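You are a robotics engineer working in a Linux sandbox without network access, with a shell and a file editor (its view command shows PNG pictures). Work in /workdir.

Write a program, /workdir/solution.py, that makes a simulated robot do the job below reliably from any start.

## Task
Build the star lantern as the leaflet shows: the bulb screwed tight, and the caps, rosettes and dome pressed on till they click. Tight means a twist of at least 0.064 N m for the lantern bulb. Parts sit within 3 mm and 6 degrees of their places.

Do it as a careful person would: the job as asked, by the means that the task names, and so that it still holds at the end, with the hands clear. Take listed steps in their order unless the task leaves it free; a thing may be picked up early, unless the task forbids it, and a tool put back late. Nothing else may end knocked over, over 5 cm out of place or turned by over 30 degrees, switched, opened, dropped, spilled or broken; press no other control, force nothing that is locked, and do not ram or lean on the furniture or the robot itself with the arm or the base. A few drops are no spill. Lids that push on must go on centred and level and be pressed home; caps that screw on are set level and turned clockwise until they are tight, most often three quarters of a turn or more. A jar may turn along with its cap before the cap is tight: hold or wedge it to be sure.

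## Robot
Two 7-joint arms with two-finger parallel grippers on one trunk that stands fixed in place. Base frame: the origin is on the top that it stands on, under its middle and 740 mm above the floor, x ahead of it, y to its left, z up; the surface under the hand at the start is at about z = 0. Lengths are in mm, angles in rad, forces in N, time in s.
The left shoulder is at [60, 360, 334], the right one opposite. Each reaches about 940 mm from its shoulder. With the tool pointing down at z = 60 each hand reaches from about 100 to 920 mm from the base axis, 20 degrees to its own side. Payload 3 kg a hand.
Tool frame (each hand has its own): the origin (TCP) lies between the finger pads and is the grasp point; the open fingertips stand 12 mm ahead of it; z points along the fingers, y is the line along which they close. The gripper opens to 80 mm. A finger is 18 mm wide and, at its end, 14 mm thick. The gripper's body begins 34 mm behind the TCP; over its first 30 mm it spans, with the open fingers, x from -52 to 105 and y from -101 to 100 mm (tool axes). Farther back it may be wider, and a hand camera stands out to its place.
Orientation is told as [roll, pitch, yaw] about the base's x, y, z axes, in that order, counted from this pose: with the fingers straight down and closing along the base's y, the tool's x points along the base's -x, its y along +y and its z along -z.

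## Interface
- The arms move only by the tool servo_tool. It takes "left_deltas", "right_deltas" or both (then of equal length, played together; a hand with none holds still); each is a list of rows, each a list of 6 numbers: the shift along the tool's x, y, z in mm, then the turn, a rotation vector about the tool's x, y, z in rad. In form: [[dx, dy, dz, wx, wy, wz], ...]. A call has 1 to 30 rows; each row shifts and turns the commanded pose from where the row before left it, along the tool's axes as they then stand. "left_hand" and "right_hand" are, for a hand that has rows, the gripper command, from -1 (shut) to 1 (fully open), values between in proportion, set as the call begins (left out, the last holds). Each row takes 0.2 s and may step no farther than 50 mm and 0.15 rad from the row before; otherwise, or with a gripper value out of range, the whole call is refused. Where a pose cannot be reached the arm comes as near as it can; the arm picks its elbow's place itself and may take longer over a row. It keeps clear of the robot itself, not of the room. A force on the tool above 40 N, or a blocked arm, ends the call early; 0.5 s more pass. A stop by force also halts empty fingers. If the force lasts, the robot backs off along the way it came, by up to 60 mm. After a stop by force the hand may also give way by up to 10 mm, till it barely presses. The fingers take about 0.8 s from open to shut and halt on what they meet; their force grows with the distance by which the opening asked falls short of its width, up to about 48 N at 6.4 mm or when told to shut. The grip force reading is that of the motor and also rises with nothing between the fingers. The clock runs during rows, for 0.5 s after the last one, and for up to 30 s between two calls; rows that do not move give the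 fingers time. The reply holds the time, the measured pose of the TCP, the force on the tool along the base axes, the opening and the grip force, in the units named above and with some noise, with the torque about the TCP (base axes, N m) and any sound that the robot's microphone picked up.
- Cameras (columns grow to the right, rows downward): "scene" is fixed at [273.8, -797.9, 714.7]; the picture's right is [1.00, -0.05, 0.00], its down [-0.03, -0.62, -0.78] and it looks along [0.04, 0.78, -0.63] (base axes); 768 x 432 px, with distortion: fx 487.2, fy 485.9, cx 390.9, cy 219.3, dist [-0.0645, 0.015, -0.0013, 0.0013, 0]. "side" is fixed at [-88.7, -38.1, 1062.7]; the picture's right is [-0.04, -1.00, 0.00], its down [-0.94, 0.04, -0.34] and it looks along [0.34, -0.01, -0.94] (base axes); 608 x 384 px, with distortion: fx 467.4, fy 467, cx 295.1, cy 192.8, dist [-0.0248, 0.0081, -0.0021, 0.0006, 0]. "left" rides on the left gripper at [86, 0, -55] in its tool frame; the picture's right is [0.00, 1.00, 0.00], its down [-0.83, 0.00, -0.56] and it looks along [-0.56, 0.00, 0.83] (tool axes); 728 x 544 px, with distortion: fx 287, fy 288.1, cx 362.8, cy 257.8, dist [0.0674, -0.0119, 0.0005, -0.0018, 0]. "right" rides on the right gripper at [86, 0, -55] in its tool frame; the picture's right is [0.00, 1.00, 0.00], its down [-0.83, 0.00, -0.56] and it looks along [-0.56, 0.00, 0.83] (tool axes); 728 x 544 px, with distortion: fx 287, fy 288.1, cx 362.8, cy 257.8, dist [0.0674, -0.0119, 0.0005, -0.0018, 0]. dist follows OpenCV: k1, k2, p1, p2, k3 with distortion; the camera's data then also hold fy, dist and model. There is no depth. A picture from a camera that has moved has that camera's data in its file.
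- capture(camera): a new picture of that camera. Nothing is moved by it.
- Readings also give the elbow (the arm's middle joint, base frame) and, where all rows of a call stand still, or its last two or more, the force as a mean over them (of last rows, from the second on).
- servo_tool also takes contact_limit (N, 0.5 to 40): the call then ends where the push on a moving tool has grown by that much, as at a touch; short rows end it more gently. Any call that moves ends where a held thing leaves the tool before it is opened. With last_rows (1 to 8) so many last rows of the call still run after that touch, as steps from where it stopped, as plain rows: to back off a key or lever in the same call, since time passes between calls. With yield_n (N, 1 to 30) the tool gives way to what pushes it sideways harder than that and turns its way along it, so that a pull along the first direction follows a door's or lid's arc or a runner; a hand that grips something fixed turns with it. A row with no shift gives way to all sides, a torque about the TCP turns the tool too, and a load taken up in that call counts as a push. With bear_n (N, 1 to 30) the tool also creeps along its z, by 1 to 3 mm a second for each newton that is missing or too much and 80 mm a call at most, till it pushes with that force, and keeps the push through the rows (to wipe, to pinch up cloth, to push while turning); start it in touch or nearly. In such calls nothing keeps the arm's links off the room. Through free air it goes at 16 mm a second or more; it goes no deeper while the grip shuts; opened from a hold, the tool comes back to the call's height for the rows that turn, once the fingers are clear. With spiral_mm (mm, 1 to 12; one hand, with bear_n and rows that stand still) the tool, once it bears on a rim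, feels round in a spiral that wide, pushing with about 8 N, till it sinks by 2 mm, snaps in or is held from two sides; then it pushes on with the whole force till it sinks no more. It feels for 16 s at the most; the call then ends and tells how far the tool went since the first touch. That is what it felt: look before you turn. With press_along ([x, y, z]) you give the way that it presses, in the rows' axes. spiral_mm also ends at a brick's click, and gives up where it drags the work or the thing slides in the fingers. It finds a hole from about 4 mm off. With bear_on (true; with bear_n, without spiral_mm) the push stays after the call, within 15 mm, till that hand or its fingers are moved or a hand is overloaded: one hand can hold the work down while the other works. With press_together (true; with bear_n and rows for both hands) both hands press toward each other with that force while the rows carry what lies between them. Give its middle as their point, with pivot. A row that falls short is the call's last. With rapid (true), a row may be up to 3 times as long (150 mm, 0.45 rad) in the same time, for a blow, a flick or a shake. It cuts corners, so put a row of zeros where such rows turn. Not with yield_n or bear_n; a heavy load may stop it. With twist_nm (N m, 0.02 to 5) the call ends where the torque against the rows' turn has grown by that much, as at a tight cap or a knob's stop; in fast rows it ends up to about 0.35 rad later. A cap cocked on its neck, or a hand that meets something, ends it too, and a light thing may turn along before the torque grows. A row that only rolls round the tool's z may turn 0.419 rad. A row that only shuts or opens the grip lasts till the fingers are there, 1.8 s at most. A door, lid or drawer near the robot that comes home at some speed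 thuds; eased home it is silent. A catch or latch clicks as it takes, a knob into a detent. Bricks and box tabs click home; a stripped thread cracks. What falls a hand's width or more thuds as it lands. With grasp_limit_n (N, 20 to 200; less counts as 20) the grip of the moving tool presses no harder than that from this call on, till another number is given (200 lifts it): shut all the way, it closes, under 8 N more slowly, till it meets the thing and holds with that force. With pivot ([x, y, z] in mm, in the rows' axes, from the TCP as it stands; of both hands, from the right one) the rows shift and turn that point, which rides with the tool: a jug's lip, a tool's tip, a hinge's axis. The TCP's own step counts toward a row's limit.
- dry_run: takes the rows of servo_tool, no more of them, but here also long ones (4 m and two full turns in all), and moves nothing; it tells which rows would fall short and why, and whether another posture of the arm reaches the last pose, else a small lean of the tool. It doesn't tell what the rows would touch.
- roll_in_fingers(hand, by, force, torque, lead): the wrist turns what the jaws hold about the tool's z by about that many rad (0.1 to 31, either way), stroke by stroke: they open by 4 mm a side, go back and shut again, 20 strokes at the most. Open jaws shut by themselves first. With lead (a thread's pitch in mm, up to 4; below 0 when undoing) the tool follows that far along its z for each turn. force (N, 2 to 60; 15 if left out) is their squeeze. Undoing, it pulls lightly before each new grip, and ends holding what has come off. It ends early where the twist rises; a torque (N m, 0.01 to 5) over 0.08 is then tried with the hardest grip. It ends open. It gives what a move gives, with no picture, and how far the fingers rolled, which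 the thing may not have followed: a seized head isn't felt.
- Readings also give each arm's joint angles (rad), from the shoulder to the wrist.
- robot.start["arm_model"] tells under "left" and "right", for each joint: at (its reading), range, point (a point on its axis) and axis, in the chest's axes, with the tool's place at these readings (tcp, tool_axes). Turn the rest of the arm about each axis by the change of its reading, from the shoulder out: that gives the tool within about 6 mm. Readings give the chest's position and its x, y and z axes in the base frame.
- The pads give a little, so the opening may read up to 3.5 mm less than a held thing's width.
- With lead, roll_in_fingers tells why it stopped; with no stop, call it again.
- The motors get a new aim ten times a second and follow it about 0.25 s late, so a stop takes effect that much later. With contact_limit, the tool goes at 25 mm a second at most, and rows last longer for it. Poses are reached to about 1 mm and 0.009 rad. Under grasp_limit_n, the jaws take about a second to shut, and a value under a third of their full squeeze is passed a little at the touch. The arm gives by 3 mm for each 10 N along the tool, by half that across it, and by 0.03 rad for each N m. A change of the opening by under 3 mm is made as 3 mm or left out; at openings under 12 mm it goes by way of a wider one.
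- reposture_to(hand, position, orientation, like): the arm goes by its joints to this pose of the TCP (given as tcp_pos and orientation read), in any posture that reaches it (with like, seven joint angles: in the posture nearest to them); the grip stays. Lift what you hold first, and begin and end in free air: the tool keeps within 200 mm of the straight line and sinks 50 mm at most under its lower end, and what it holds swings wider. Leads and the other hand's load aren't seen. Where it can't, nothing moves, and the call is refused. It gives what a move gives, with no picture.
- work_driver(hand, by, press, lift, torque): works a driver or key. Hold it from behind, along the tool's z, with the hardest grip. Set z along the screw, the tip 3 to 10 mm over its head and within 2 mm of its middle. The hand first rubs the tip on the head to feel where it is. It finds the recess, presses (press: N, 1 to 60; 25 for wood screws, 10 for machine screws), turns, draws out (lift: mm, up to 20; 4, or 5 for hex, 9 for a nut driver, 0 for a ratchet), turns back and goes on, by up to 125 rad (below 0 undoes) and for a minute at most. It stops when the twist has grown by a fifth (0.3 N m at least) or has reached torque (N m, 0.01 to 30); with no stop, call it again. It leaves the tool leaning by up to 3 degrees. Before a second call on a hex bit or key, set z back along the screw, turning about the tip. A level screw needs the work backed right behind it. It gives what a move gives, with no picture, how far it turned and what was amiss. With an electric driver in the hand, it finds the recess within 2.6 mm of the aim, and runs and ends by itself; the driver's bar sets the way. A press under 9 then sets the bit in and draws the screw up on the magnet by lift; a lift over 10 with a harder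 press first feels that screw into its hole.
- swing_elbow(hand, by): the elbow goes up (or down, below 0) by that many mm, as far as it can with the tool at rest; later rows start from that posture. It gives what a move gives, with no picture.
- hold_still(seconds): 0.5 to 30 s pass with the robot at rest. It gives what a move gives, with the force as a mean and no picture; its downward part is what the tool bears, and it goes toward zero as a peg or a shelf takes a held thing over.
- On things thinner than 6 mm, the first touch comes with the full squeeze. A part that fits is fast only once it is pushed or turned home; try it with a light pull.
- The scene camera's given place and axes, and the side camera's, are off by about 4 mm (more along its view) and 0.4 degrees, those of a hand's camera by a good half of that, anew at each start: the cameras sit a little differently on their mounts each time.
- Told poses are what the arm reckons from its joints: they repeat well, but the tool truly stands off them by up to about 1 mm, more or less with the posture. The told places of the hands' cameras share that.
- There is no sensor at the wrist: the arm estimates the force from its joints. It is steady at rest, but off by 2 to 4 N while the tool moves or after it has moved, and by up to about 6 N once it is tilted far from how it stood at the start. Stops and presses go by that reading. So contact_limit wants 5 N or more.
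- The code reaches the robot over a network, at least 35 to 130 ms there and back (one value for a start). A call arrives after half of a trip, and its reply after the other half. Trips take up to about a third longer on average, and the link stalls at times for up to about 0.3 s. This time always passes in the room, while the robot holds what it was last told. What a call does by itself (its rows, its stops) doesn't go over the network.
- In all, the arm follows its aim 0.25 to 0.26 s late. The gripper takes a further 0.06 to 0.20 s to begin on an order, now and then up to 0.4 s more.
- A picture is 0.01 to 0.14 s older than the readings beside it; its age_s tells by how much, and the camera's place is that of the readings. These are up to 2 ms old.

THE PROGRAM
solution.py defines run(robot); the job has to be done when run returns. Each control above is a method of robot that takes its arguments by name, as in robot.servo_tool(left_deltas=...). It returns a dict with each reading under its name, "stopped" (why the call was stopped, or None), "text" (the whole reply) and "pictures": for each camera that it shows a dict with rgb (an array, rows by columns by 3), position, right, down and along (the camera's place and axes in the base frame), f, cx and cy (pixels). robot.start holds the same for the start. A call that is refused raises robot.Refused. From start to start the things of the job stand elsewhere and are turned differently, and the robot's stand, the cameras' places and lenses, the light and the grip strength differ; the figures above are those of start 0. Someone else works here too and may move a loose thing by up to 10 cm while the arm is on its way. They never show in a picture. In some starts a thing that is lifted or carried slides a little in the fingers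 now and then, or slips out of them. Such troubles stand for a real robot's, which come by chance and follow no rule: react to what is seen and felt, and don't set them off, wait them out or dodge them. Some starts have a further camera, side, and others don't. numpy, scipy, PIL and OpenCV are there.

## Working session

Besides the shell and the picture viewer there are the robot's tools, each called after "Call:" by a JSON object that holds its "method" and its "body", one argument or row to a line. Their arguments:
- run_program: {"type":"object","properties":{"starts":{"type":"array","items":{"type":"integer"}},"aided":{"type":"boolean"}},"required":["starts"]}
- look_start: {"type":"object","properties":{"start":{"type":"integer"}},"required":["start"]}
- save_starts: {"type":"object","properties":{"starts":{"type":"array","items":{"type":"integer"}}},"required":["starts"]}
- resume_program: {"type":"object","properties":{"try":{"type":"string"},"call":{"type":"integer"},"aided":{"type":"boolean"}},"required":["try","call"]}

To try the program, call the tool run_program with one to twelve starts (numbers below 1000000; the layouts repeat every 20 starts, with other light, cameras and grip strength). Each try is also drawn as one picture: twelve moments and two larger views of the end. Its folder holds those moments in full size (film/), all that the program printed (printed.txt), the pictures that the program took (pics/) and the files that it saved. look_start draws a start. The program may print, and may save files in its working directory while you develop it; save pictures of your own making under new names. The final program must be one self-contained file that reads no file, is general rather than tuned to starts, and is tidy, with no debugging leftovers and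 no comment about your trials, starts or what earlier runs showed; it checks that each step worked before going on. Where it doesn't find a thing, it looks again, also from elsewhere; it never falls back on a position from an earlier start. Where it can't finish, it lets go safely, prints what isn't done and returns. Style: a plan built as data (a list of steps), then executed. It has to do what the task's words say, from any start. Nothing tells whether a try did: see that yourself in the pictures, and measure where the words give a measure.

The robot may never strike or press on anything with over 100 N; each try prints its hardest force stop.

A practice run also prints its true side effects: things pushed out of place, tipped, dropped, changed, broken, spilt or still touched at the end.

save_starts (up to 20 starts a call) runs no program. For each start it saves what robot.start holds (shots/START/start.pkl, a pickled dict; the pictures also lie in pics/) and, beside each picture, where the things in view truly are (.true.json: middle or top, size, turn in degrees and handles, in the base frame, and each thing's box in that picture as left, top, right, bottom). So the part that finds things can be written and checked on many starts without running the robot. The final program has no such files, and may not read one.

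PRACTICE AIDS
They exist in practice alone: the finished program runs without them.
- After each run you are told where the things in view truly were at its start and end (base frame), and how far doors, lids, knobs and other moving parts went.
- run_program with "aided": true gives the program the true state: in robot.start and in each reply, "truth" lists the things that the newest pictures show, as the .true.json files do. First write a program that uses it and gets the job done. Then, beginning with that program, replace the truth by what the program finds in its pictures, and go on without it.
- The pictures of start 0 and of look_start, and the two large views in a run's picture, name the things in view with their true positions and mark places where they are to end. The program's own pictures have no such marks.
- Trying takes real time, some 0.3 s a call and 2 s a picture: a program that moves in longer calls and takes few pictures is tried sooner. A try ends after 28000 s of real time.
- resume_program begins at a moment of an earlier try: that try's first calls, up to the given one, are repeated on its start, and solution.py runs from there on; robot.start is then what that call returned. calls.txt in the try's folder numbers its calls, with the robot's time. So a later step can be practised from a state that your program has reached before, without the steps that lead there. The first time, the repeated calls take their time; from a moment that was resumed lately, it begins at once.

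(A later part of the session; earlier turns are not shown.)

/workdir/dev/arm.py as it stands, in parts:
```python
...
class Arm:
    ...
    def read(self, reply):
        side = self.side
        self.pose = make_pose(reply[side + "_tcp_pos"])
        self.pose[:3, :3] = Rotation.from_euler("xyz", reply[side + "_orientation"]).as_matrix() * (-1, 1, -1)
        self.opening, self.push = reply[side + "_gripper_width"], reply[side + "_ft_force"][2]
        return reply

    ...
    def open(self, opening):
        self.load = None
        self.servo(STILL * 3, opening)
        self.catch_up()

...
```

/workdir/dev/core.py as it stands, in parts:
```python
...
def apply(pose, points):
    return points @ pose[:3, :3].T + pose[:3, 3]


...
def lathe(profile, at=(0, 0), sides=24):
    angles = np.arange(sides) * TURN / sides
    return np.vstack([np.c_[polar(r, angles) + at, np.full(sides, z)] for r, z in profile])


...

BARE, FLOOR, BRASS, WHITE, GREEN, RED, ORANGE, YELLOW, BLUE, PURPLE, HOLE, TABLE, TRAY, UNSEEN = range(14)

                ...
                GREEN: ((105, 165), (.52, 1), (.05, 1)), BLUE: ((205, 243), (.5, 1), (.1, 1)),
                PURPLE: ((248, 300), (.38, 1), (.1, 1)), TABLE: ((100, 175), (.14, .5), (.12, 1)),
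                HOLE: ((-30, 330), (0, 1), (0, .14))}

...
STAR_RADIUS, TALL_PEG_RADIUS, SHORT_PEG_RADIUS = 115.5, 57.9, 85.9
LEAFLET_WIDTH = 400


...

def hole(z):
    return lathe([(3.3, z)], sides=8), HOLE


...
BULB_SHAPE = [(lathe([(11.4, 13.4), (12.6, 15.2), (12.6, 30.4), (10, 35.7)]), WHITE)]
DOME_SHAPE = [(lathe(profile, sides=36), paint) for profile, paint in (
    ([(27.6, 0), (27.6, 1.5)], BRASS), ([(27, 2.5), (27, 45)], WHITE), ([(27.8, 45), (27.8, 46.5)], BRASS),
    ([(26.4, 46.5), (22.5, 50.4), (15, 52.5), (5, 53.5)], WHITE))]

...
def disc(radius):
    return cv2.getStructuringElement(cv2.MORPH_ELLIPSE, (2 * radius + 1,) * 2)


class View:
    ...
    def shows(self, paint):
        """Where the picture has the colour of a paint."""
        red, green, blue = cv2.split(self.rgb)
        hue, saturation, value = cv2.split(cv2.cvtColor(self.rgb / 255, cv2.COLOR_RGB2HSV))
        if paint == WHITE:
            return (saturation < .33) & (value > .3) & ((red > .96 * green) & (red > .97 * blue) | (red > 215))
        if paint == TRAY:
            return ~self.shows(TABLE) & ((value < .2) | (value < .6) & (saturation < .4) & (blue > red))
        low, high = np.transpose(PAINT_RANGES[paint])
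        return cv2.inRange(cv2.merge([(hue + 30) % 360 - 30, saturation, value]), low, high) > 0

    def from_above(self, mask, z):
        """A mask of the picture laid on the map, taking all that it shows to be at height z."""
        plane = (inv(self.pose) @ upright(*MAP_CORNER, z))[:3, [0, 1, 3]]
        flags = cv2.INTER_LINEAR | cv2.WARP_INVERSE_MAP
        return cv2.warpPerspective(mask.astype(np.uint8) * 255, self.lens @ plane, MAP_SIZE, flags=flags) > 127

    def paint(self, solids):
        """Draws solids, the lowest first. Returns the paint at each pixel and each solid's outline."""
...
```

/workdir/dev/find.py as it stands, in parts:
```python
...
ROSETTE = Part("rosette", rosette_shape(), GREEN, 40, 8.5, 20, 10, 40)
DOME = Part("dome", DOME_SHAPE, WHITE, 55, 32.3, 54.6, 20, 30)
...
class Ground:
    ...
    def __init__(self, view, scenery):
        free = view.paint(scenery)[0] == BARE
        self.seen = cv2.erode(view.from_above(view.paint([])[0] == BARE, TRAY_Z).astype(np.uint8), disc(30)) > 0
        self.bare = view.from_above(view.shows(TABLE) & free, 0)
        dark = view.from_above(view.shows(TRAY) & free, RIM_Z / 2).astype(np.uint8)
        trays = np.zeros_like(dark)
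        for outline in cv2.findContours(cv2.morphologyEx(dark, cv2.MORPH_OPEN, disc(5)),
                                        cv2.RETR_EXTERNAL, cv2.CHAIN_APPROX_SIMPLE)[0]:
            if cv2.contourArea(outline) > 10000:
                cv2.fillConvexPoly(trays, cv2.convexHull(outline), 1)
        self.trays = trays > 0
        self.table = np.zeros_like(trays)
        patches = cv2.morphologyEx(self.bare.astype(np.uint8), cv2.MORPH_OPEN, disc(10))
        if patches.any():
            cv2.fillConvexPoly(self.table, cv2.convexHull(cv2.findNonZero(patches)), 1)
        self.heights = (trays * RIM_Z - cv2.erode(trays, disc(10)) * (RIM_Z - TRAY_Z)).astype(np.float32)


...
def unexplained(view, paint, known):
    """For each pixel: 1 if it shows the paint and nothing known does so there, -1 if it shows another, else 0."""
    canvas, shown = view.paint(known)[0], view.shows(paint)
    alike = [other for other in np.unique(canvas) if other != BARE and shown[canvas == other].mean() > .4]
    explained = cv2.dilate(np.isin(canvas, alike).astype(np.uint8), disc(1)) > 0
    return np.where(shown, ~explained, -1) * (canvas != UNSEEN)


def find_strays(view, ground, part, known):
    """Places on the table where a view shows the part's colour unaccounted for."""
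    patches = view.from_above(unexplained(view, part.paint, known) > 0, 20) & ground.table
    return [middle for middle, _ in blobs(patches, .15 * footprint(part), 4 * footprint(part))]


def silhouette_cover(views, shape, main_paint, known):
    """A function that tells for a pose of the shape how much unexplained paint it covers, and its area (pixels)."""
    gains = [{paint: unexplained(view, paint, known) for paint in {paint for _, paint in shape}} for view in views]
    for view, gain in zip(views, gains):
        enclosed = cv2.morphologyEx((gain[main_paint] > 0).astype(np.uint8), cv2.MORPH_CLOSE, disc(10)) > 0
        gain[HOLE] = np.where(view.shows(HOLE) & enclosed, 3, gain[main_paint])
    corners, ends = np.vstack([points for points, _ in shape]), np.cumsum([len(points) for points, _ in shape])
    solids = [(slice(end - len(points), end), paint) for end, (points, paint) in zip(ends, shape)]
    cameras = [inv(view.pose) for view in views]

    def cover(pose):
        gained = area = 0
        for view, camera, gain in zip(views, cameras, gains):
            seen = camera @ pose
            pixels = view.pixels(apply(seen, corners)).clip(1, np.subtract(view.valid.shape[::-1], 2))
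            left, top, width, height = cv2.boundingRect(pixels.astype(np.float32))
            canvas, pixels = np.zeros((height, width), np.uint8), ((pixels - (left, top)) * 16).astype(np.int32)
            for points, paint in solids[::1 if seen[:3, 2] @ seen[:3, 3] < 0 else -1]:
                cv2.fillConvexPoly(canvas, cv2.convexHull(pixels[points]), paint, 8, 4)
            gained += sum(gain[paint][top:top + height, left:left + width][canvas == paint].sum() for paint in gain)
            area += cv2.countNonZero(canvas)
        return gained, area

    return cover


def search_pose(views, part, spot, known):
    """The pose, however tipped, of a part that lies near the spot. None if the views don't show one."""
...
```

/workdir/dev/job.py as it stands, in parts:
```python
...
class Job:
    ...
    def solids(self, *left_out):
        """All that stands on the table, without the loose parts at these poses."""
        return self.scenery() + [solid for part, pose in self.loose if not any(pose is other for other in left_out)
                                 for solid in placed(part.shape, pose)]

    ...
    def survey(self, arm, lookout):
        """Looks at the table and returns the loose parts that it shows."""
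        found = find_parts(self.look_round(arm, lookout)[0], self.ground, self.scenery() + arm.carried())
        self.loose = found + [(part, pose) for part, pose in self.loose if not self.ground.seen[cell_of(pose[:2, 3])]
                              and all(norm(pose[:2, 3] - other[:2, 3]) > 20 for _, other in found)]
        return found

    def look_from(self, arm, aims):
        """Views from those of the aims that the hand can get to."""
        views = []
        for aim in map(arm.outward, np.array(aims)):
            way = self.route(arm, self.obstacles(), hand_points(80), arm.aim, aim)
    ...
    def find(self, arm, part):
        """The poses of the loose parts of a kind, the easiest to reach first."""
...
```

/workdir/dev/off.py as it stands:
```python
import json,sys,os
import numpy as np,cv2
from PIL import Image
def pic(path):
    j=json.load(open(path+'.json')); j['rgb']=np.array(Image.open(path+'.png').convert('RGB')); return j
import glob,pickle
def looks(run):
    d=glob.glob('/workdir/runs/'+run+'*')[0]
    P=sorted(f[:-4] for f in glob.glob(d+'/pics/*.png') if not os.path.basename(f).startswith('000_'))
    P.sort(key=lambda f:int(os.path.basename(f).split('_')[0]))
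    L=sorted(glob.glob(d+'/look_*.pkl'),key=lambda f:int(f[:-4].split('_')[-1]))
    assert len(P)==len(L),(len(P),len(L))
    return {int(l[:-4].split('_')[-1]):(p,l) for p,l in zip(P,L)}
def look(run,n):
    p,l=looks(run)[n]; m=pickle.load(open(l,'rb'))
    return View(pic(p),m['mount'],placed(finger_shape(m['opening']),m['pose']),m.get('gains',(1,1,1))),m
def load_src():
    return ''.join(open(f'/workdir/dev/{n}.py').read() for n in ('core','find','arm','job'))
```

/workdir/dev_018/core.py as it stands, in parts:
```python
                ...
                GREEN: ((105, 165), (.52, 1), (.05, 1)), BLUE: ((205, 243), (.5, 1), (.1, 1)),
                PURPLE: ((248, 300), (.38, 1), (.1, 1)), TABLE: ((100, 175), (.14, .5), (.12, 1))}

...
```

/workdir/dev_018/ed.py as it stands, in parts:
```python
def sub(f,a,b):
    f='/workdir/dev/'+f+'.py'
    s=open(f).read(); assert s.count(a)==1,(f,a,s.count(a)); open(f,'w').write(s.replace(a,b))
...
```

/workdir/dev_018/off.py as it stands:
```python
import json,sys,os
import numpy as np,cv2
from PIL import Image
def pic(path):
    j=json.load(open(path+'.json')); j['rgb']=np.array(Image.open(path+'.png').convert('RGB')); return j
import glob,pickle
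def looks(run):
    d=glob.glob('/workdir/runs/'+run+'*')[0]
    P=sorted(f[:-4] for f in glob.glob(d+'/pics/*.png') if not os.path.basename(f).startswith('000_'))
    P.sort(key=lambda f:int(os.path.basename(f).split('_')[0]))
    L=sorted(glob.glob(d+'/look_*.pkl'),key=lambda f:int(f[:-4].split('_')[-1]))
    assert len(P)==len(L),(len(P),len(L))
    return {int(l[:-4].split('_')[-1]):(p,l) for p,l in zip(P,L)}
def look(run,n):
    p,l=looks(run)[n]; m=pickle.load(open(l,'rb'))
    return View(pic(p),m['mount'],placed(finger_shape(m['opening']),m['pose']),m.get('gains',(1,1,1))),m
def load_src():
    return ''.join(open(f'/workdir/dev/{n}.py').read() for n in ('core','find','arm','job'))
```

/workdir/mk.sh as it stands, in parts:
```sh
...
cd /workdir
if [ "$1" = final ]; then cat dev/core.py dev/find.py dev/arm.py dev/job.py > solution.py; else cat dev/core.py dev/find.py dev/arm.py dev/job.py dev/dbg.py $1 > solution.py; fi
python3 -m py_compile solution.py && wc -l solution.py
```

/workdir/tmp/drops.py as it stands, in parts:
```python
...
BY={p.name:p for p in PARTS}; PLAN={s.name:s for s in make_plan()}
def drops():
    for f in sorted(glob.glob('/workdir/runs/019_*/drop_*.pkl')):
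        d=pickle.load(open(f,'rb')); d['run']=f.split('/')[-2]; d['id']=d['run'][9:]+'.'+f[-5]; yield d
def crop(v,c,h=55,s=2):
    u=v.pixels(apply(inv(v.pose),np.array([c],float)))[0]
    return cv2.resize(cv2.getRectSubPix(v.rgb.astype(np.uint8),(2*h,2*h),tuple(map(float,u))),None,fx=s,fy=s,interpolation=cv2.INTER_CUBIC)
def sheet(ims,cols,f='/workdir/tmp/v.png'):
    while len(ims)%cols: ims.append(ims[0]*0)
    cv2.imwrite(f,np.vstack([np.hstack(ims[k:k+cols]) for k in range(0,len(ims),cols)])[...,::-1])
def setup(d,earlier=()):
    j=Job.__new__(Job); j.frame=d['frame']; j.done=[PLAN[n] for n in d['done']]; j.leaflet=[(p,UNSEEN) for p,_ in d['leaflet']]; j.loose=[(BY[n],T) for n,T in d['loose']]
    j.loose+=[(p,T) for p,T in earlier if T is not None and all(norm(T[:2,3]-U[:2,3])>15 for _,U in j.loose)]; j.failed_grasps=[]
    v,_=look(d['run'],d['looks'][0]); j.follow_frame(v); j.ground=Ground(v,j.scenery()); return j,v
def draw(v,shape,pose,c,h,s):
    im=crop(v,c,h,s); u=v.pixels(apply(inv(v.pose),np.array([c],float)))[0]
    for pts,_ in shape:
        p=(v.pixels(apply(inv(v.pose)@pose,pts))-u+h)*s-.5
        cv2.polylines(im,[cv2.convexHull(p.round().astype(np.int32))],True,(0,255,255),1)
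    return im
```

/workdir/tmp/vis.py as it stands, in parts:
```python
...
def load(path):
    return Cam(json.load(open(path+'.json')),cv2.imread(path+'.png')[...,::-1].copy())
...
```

View /workdir/tmp/v.png

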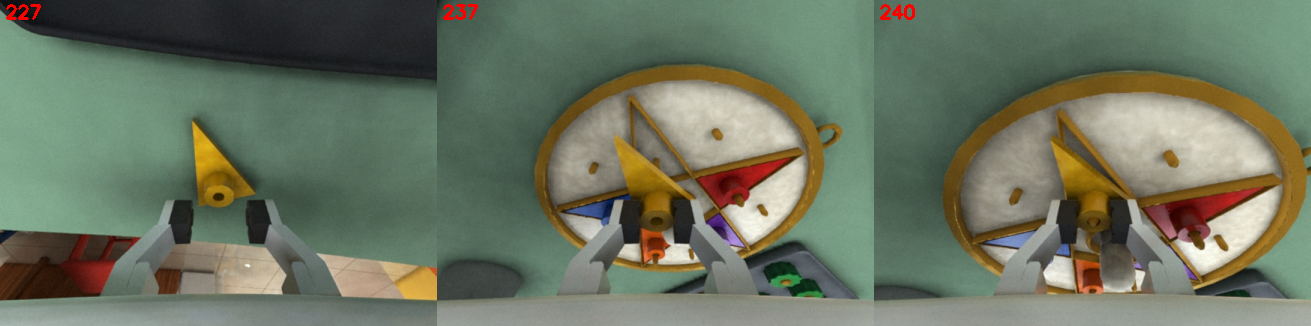

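```bash
cd /workdir && cat tmp/drops.py tmp/t11.py; cat > tmp/t20.py <<'P'
exec(open('/workdir/dev/off.py').read()); exec(load_src())
ims=[]
for n,(cx,cy) in ((516,(365,235)),(519,(355,210)),(522,(345,230))):
    v,m=look('020_start25',n)
    c=v.rgb[cy-70:cy+70,cx-70:cx+70]
    r,g,b=cv2.split(c); hsv=cv2.cvtColor(c/255,cv2.COLOR_RGB2HSV)
    W=v.shows(WHITE)[cy-70:cy+70,cx-70:cx+70]; T=v.shows(TABLE)[cy-70:cy+70,cx-70:cx+70]; Y=v.shows(TRAY)[cy-70:cy+70,cx-70:cx+70]
    cls=np.stack([W,T,Y],-1)*255
    ratio=cv2.applyColorMap(((r/g-.7)/.4*255).clip(0,255).astype(np.uint8),cv2.COLORMAP_JET)[...,::-1]
    val=cv2.applyColorMap((hsv[...,2]*255).astype(np.uint8),cv2.COLORMAP_JET)[...,::-1]
    ims.append(np.hstack([c,cls,ratio,val]))
cv2.imwrite('/workdir/tmp/v.png',cv2.resize(np.vstack(ims).astype(np.uint8)[...,::-1],None,fx=2,fy=2))
P
python3 tmp/t20.py
```

```text
exec(open('/workdir/dev/off.py').read()); exec(load_src())
BY={p.name:p for p in PARTS}; PLAN={s.name:s for s in make_plan()}
def drops():
    for f in sorted(glob.glob('/workdir/runs/019_*/drop_*.pkl')):
        d=pickle.load(open(f,'rb')); d['run']=f.split('/')[-2]; d['id']=d['run'][9:]+'.'+f[-5]; yield d
def crop(v,c,h=55,s=2):
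    u=v.pixels(apply(inv(v.pose),np.array([c],float)))[0]
    return cv2.resize(cv2.getRectSubPix(v.rgb.astype(np.uint8),(2*h,2*h),tuple(map(float,u))),None,fx=s,fy=s,interpolation=cv2.INTER_CUBIC)
def sheet(ims,cols,f='/workdir/tmp/v.png'):
    while len(ims)%cols: ims.append(ims[0]*0)
    cv2.imwrite(f,np.vstack([np.hstack(ims[k:k+cols]) for k in range(0,len(ims),cols)])[...,::-1])
def setup(d,earlier=()):
    j=Job.__new__(Job); j.frame=d['frame']; j.done=[PLAN[n] for n in d['done']]; j.leaflet=[(p,UNSEEN) for p,_ in d['leaflet']]; j.loose=[(BY[n],T) for n,T in d['loose']]
    j.loose+=[(p,T) for p,T in earlier if T is not None and all(norm(T[:2,3]-U[:2,3])>15 for _,U in j.loose)]; j.failed_grasps=[]
    v,_=look(d['run'],d['looks'][0]); j.follow_frame(v); j.ground=Ground(v,j.scenery()); return j,v
def draw(v,shape,pose,c,h,s):
    im=crop(v,c,h,s); u=v.pixels(apply(inv(v.pose),np.array([c],float)))[0]
    for pts,_ in shape:
        p=(v.pixels(apply(inv(v.pose)@pose,pts))-u+h)*s-.5
        cv2.polylines(im,[cv2.convexHull(p.round().astype(np.int32))],True,(0,255,255),1)
    return im
exec(open('/workdir/tmp/drops.py').read())
import time
ims=[];res={};earlier=[];run=None
for d in drops():
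    if d['run']!=run: earlier=[]; run=d['run']
    j,v=setup(d,earlier); part=BY[d['part']]
    spots=sorted(find_strays(v,j.ground,part,j.solids()),key=lambda s:norm(s-d['at'][:2]))
    t=d['truth']; c=np.array(t['centre'] if t else [*d['at'][:2],25]); n=len(spots); which=0
    if not spots:
        v2,_=look(d['run'],d['looks'][1]); spots=sorted(find_strays(v2,Ground(v2,j.scenery()),part,j.solids()),key=lambda s:norm(s-d['at'][:2])); n='2nd %d'%len(spots)
    spot=spots[0] if spots else c[:2]
    views=[look(d['run'],k)[0] for k in d['close']]; j.follow_frame(views[0])
    t0=time.time(); T=search_pose(views,part,spot,j.solids()); earlier.append((part,T)); res[d['id']]=T
    s=f"{d['id']} {part.name[:3]} n{n} off{norm(spot-c[:2]):.0f} s{SHARE[0]:.2f} {time.time()-t0:.0f}s"
    if T is not None:
        cc=apply(T,np.array([[14.6*(part.turns==1),0,10 if part is ROSETTE else part.top/2]]))[0]
        s+=f" e{(cc-c).round(1)} tilt {np.degrees(np.arccos(T[2,2].clip(-1,1))):.0f}/{t and t['tilt']}"
        ims.append(draw(views[0],part.shape,T,cc,*((45,2) if d['part']=='cap' else (90,1)))); cv2.putText(ims[-1],d['id'],(3,14),0,.5,(255,0,0),2)
    print(' '.join(s.split()),flush=True)
pickle.dump(res,open('/workdir/tmp/strays.pkl','wb')); sheet(ims,8)
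```

View /workdir/tmp/v.png

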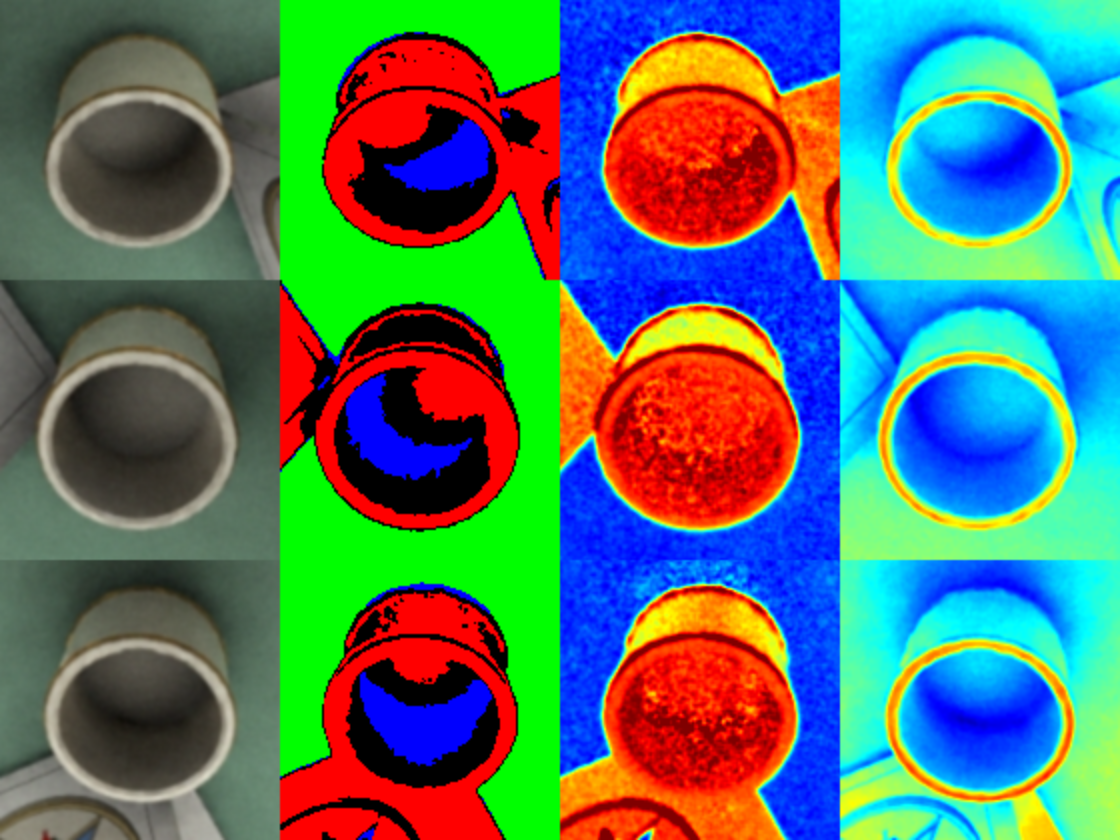

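```bash
cd /workdir && cat dev/ed.py && python3 - <<'P'
exec(open('/workdir/dev/ed.py').read())
c='dev/core.py'; f='dev/find.py'; j='dev/job.py'; a='dev/arm.py'
sub(c,"BARE, FLOOR, BRASS, WHITE, GREEN, RED, ORANGE, YELLOW, BLUE, PURPLE, HOLE, TABLE, TRAY, UNSEEN = range(14)",
 "BARE, FLOOR, BRASS, WHITE, GREEN, RED, ORANGE, YELLOW, BLUE, PURPLE, HOLE, SHADED_WHITE, TABLE, TRAY, UNSEEN = range(15)")
sub(c,""", TABLE: ((100, 175), (.14, .5), (.12, 1)),
                HOLE: ((-30, 330), (0, 1), (0, .14))}""",""", TABLE: ((100, 175), (.14, .5), (.12, 1))}""")
sub(c,"""def hole(z):
    return lathe([(3.3, z)], sides=8), HOLE
""","""def hole(z, radius=3.3):
    return lathe([(radius, z)], sides=12), HOLE
""")
sub(c,"""DOME_SHAPE = [(lathe(profile, sides=36), paint) for profile, paint in (
    ([(27.6, 0), (27.6, 1.5)], BRASS), ([(27, 2.5), (27, 45)], WHITE), ([(27.8, 45), (27.8, 46.5)], BRASS),
    ([(26.4, 46.5), (22.5, 50.4), (15, 52.5), (5, 53.5)], WHITE))]""",
"""DOME_SHAPE = [hole(0, 23.5)] + [(lathe(profile, sides=36), paint) for profile, paint in (
    ([(26, 0), (26, 1)], WHITE), ([(27.6, 0), (27.6, 1.5)], BRASS), ([(27, 2.5), (27, 45)], WHITE),
    ([(27.8, 45), (27.8, 46.5)], BRASS), ([(26.4, 46.5), (22.5, 50.4), (15, 52.5), (5, 53.5)], WHITE))]""")
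sub(c,"""        if paint == TRAY:
""","""        if paint == SHADED_WHITE:
            return (saturation < .4) & (value > .08) & (red > .88 * green) & (red > 1.03 * blue)
        if paint == TRAY:
""")
sub(f,"""    return found




def unexplained""","""    return found


def unexplained""")
sub(f,"""    canvas, shown = view.paint(known)[0], view.shows(paint)
""","""    canvas, shown = view.paint(known)[0], view.shows(paint)
    if paint == WHITE:
        shown |= view.shows(SHADED_WHITE)
""")
sub(f,"""    patches = view.from_above(unexplained(view, part.paint, known) > 0, 20) & ground.table
""","""    patches = view.from_above(unexplained(view, part.paint, known) > 0, 20) & cv2.erode(ground.table, disc(25))
""")
sub(f,"""cv2.convexHull(cv2.findNonZero(patches)), 1)
""","""cv2.convexHull(cv2.findNonZero(patches)), 1)
        self.table[:, :ARM_FOOT_X] = 0
""")
sub(c,"LEAFLET_WIDTH = 400\n","LEAFLET_WIDTH, ARM_FOOT_X = 400, 135\n")
sub(f,"""    gains = [{paint: unexplained(view, paint, known) for paint in {paint for _, paint in shape}} for view in views]
    for view, gain in zip(views, gains):
        enclosed = cv2.morphologyEx((gain[main_paint] > 0).astype(np.uint8), cv2.MORPH_CLOSE, disc(10)) > 0
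        gain[HOLE] = np.where(view.shows(HOLE) & enclosed, 3, gain[main_paint])
""","""    gains = [{paint: unexplained(view, paint, known) for paint in (BRASS, main_paint)} for view in views]
    for view, gain in zip(views, gains):
        own, light = (gain[main_paint] > 0).astype(np.float32), view.rgb.max(2)
        usual = cv2.blur(own * light, (121, 121)) / (cv2.blur(own, (121, 121)) + 1e-6) + 1
        enclosed = cv2.morphologyEx(own, cv2.MORPH_CLOSE, disc(10)) > 0
        gain[HOLE] = np.where(enclosed, 4 - 3 * np.minimum(light / usual, 1.7), gain[main_paint])
        gain[BRASS] = np.maximum(gain[BRASS], gain[main_paint] if main_paint == WHITE else -1)
""")
P
sed -i 's/ s{SHARE\[0\]:.2f}//' tmp/t11.py
cat > tmp/t21.py <<'P'
exec(open('/workdir/tmp/drops.py').read())
import time,re
run=sys.argv[1]; sel=[int(a) for a in sys.argv[2:]]; ims=[]
for f in sorted(glob.glob(f'/workdir/runs/{run}/search_*.pkl'),key=lambda f:int(f[:-4].split('_')[-1])):
    n=int(f[:-4].split('_')[-1])
    if sel and n not in sel: continue
    d=pickle.load(open(f,'rb')); part=BY[d['part']]; views=[look(run,k)[0] for k in d['views']]
    known=[(p,UNSEEN if c>=13 else c) for p,c in d['known']]
    t0=time.time(); T=search_pose(views,part,d['spot'],known); t=d['truth']
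    s=f"{n} {part.name[:3]} {time.time()-t0:.0f}s"; cc=np.r_[d['spot'],20]
    if T is not None:
        cc=apply(T,np.array([[14.6*(part.turns==1),0,10 if part is ROSETTE else part.top/2]]))[0]
        s+=f" {cc.round(1)} tilt {np.degrees(np.arccos(T[2,2].clip(-1,1))):.0f}"
    print(s, t and (t['centre'],t['tilt']))
    for v in views[:2]: ims.append(draw(v,part.shape if T is not None else [],T,cc,*((45,2) if d['part']=='cap' else (90,1)))); cv2.putText(ims[-1],str(n),(3,14),0,.5,(255,0,0),2)
sheet(ims,8)
P
ls runs/020_start25/search_* | sed 's/.*search_//;s/.pkl//' | sort -n | head -24 | tr '\n' ' '; (python3 tmp/t21.py 020_start25 522 533 553 573 593 613 649 ; cp tmp/v.png tmp/v1.png)
```

```text
def sub(f,a,b):
    f='/workdir/dev/'+f+'.py'
    s=open(f).read(); assert s.count(a)==1,(f,a,s.count(a)); open(f,'w').write(s.replace(a,b))
def between(f,a,b,new):
    f='/workdir/dev/'+f+'.py'
    s=open(f).read(); assert s.count(a)==1,(f,a,s.count(a)); i=s.index(a); j=s.index(b,i+1) if b else len(s); open(f,'w').write(s[:i]+new+s[j:])
522 533 542 553 562 573 582 593 602 613 622 649 658 669 834 843 854 865 874 885 894 905 914 969 522 dom 9s None
533 dom 9s None
553 dom 9s None
573 dom 11s None
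593 dom 11s None
613 dom 11s None
649 dom 9s NoneTraceback (most recent call last):
  File "<stdin>", line 3, in <module>
  File "<string>", line 3, in sub
FileNotFoundError: [Errno 2] No such file or directory: '/workdir/dev/dev/core.py.py'
```

View /workdir/tmp/v1.png

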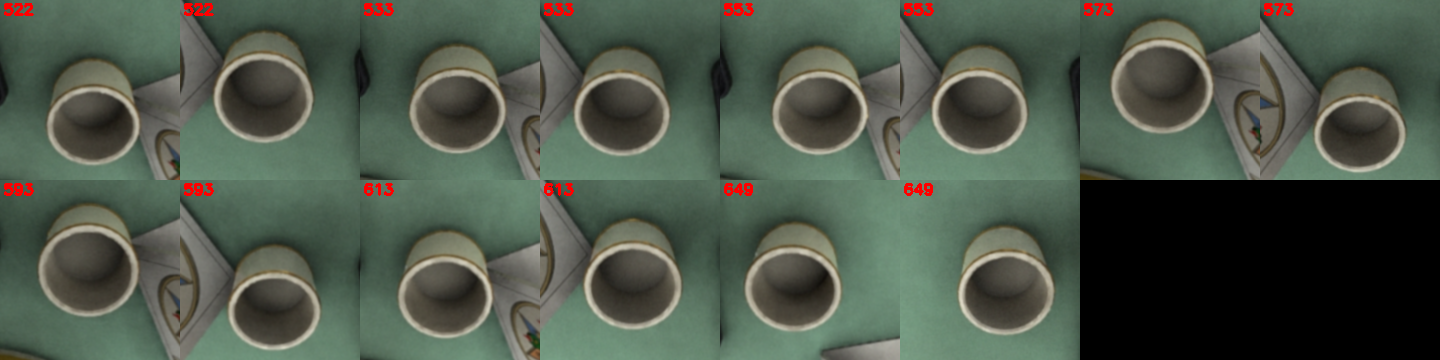

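```bash
cd /workdir && python3 - <<'P'
exec(open('/workdir/dev/ed.py').read())
c='core'; f='find'; j='job'; a='arm'
sub(c,"BARE, FLOOR, BRASS, WHITE, GREEN, RED, ORANGE, YELLOW, BLUE, PURPLE, HOLE, TABLE, TRAY, UNSEEN = range(14)",
 "BARE, FLOOR, BRASS, WHITE, GREEN, RED, ORANGE, YELLOW, BLUE, PURPLE, HOLE, SHADE, TABLE, TRAY, UNSEEN = range(15)")
sub(c,""", TABLE: ((100, 175), (.14, .5), (.12, 1)),
                HOLE: ((-30, 330), (0, 1), (0, .14))}""",""", TABLE: ((100, 175), (.14, .5), (.12, 1))}""")
sub(c,"""def hole(z):
    return lathe([(3.3, z)], sides=8), HOLE
""","""def hole(z, radius=3.3):
    return lathe([(radius, z)], sides=12), HOLE
""")
sub(c,"""DOME_SHAPE = [(lathe(profile, sides=36), paint) for profile, paint in (
    ([(27.6, 0), (27.6, 1.5)], BRASS), ([(27, 2.5), (27, 45)], WHITE), ([(27.8, 45), (27.8, 46.5)], BRASS),
    ([(26.4, 46.5), (22.5, 50.4), (15, 52.5), (5, 53.5)], WHITE))]""",
"""DOME_SHAPE = [hole(0, 23.5)] + [(lathe(profile, sides=36), paint) for profile, paint in (
    ([(27.6, 0), (27.6, 1.5)], BRASS), ([(27, 2.5), (27, 45)], WHITE), ([(27.8, 45), (27.8, 46.5)], BRASS),
    ([(26.4, 46.5), (22.5, 50.4), (15, 52.5), (5, 53.5)], WHITE))]""")
sub(c,"""        if paint == TRAY:
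""","""        if paint == SHADE:
            return (saturation < .4) & (value > .08) & (red > .88 * green) & (red > 1.03 * blue)
        if paint == TRAY:
""")
sub(f,"""    return found




def unexplained""","""    return found


def unexplained""")
sub(f,"""    canvas, shown = view.paint(known)[0], view.shows(paint)
""","""    canvas, shown = view.paint(known)[0], view.shows(paint)
    if paint == WHITE:
        shown |= view.shows(SHADE)
""")
sub(f,"""    patches = view.from_above(unexplained(view, part.paint, known) > 0, 20) & ground.table
""","""    patches = view.from_above(unexplained(view, part.paint, known) > 0, 20) & cv2.erode(ground.table, disc(25))
""")
sub(f,"""cv2.convexHull(cv2.findNonZero(patches)), 1)
""","""cv2.convexHull(cv2.findNonZero(patches)), 1)
        self.table[:, :ARM_FOOT_X] = 0
""")
sub(c,"LEAFLET_WIDTH = 400\n","LEAFLET_WIDTH, ARM_FOOT_X = 400, 135\n")
sub(f,"""    gains = [{paint: unexplained(view, paint, known) for paint in {paint for _, paint in shape}} for view in views]
    for view, gain in zip(views, gains):
        enclosed = cv2.morphologyEx((gain[main_paint] > 0).astype(np.uint8), cv2.MORPH_CLOSE, disc(10)) > 0
        gain[HOLE] = np.where(view.shows(HOLE) & enclosed, 3, gain[main_paint])
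""","""    gains = [{paint: unexplained(view, paint, known) for paint in (BRASS, main_paint)} for view in views]
    for view, gain in zip(views, gains):
        own, light = (gain[main_paint] > 0).astype(np.float32), view.rgb.max(2)
        usual = cv2.blur(own * light, (121, 121)) / (cv2.blur(own, (121, 121)) + 1e-6) + 1
        enclosed = cv2.morphologyEx(own, cv2.MORPH_CLOSE, disc(10)) > 0
        gain[HOLE] = np.where(enclosed, 4 - 3 * np.minimum(light / usual, 1.7), gain[main_paint])
        if main_paint == WHITE:
            gain[BRASS] = np.maximum(gain[BRASS], gain[WHITE])
""")
P
(python3 tmp/t21.py 020_start25 522 533 553 573 593 613 649 ; cp tmp/v.png tmp/v1.png) & python3 - <<'P'
import subprocess
s=open('/workdir/tmp/t11.py').read().replace("sheet(ims,8)","sheet(ims,8,'/workdir/tmp/v2.png')"); open('/workdir/tmp/t11.py','w').write(s)
P
python3 tmp/t11.py > tmp/t11.out; wait; cat tmp/t11.out
```

```text
522 dom 10s [480.7 156.2  28.3] tilt 179 None
533 dom 10s [480.8 156.2  28.4] tilt 180 None
553 dom 10s [481.  156.4  28.4] tilt 179 None
573 dom 10s [481.1 156.3  28.4] tilt 179 None
593 dom 10s [480.8 156.1  28.3] tilt 179 None
613 dom 10s [480.9 156.1  28.1] tilt 179 None
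649 dom 10s [503.  239.9  28.3] tilt 178 None
0.0 cap n1 off3 5s e[-0.1 -0.6 -0.6] tilt 89/90
0.1 cap n1 off2 3s e[ 0.2 0.3 -2. ] tilt 88/90
0.2 cap n1 off3 5s e[-0.3 -0.6 -2.1] tilt 2/0
0.3 cap n1 off1 4s e[-0.2 -0.3 -5.7] tilt 177/0
0.4 ros n1 off8 8s e[0. 0.2 0.1] tilt 4/3
0.5 ros n1 off12 9s e[-0.8 0.7 -0.8] tilt 3/11
0.6 ros n1 off1 8s e[ 0.2 0.5 -1.1] tilt 155/153
0.7 dom n1 off28 12s
15.0 pur n1 off5 7s e[-0.3 -0.1 -3.5] tilt 109/116
15.2 yel n1 off9 7s e[-1. -0.3 -1.1] tilt 10/11
15.3 dom n1 off38 13s e[-14.9 -34.9 4.2] tilt 117/None
15.4 cap n1 off2 5s e[-0.4 0. -1.1] tilt 115/115
15.5 cap n1 off2 5s e[-0.2 0.9 -0.9] tilt 4/0
15.6 cap n1 off3 5s e[-0.8 1.4 5.6] tilt 145/90
17.0 pur n1 off2 7s e[ 1. -0.2 -0.9] tilt 113/119
17.2 yel n1 off17 8s e[ 1.1 -0.1 0.7] tilt 14/13
17.3 dom n1 off5 13s
17.4 cap n1 off2 5s e[ 0.1 0.4 -0.8] tilt 88/90
17.5 cap n2 off5 5s e[ 0.4 -0.7 0.1] tilt 88/90
17.6 cap n1 off1 5s e[ 0.1 -0.8 -0.1] tilt 104/92
18.0 cap n1 off3 5s e[-1. -2. -2.] tilt 128/53
18.1 cap n1 off1 5s e[-0.4 0.1 0.3] tilt 91/90
18.2 cap n2nd 1 off9 5s e[-0.2 0.3 -4.5] tilt 178/0
18.3 cap n1 off2 4s e[-0.3 0.4 -1.7] tilt 3/0
18.4 ros n1 off2 8s e[-1.1 1.1 0.4] tilt 151/152
18.5 ros n1 off4 8s e[-1. 0.3 -2.5] tilt 40/41
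18.6 ros n1 off1 8s e[-0.7 -0.4 -1.6] tilt 92/90
19.0 pur n1 off7 6s e[-0.3 -0.2 -2.5] tilt 139/140
19.1 ora n1 off14 7s e[-0.4 0.3 0.1] tilt 7/6
19.2 yel n1 off12 7s e[-0.5 0.1 0.4] tilt 32/31
19.4 cap n1 off4 4s e[ 0.5 1.2 -0.9] tilt 175/180
19.5 cap n1 off8 4s e[-0.1 0.2 0.7] tilt 93/90
19.6 cap n1 off2 4s e[ 0.2 1.4 -4.8] tilt 176/0
4.0 cap n1 off3 4s e[-0.3 1.6 1.1] tilt 126/90
4.1 cap n1 off1 5s e[ 0.1 0.1 -0.7] tilt 145/138
4.2 cap n1 off3 4s e[-0.1 1. 0.2] tilt 96/90
4.3 cap n1 off3 4s e[ 0. 0.7 -0.7] tilt 5/0
4.5 ros n2 off21 9s e[-0. 0.3 -2.3] tilt 35/34
4.6 ros n2 off2 9s e[-0.5 -0.1 0.6] tilt 2/0
4.7 dom n1 off90 11s e[68.2 59.5 3.1] tilt 178/None
```

View /workdir/tmp/v1.png

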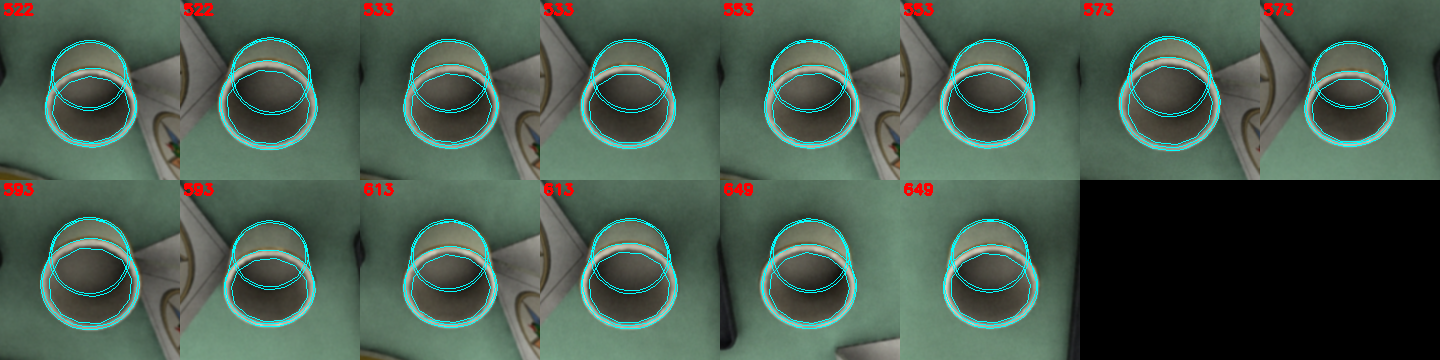

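```bash
cd /workdir && cat > tmp/t22.py <<'P'
exec(open('/workdir/tmp/drops.py').read())
ims=[]; res=pickle.load(open('/workdir/tmp/strays.pkl','rb'))
for d in drops():
    if d['part']!='dome': continue
    j,v=setup(d); spots=sorted(find_strays(v,j.ground,DOME,j.solids()),key=lambda s:norm(s-d['at'][:2])); c=np.r_[spots[0],30]
    T=res[d['id']]
    for k in d['close']:
        w=look(d['run'],k)[0]; ims.append(draw(w,DOME.shape if T is not None else [],T,c,100,1))
        g=unexplained(w,WHITE,j.solids()); w.rgb=np.repeat((g[...,None]+1)*127.,3,2); ims.append(crop(w,c,100,1))
sheet(ims,6)
P
python3 tmp/t22.py
```

```text
Traceback (most recent call last):
  File "/workdir/tmp/t22.py", line 5, in <module>
    j,v=setup(d); spots=sorted(find_strays(v,j.ground,DOME,j.solids()),key=lambda s:norm(s-d['at'][:2])); c=np.r_[spots[0],30]
                                                                                                                  ~~~~~^^^
IndexError: list index out of range
```

View /workdir/tmp/v.png

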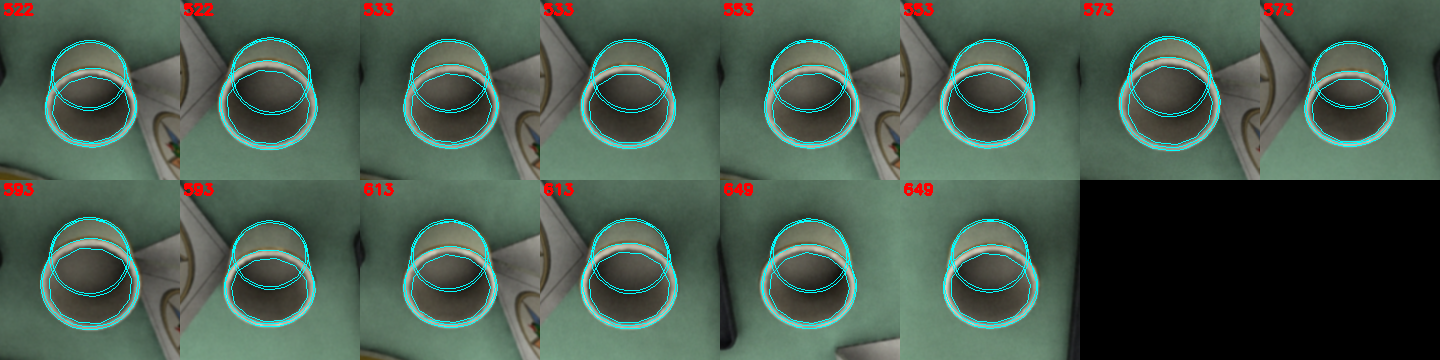

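```bash
cd /workdir && sed -i "s/c=np.r_\[spots\[0\],30\]/c=np.r_[spots[0] if spots else d['at'][:2],30]; print(d['id'],spots)/" tmp/t22.py && python3 tmp/t22.py
```

```text
0.7 []
15.3 [array([447.56097561, 177.59739335])]
17.3 [array([303.62443845, 119.15992812])]
4.7 [array([464.40221455, 159.8851021 ])]
```

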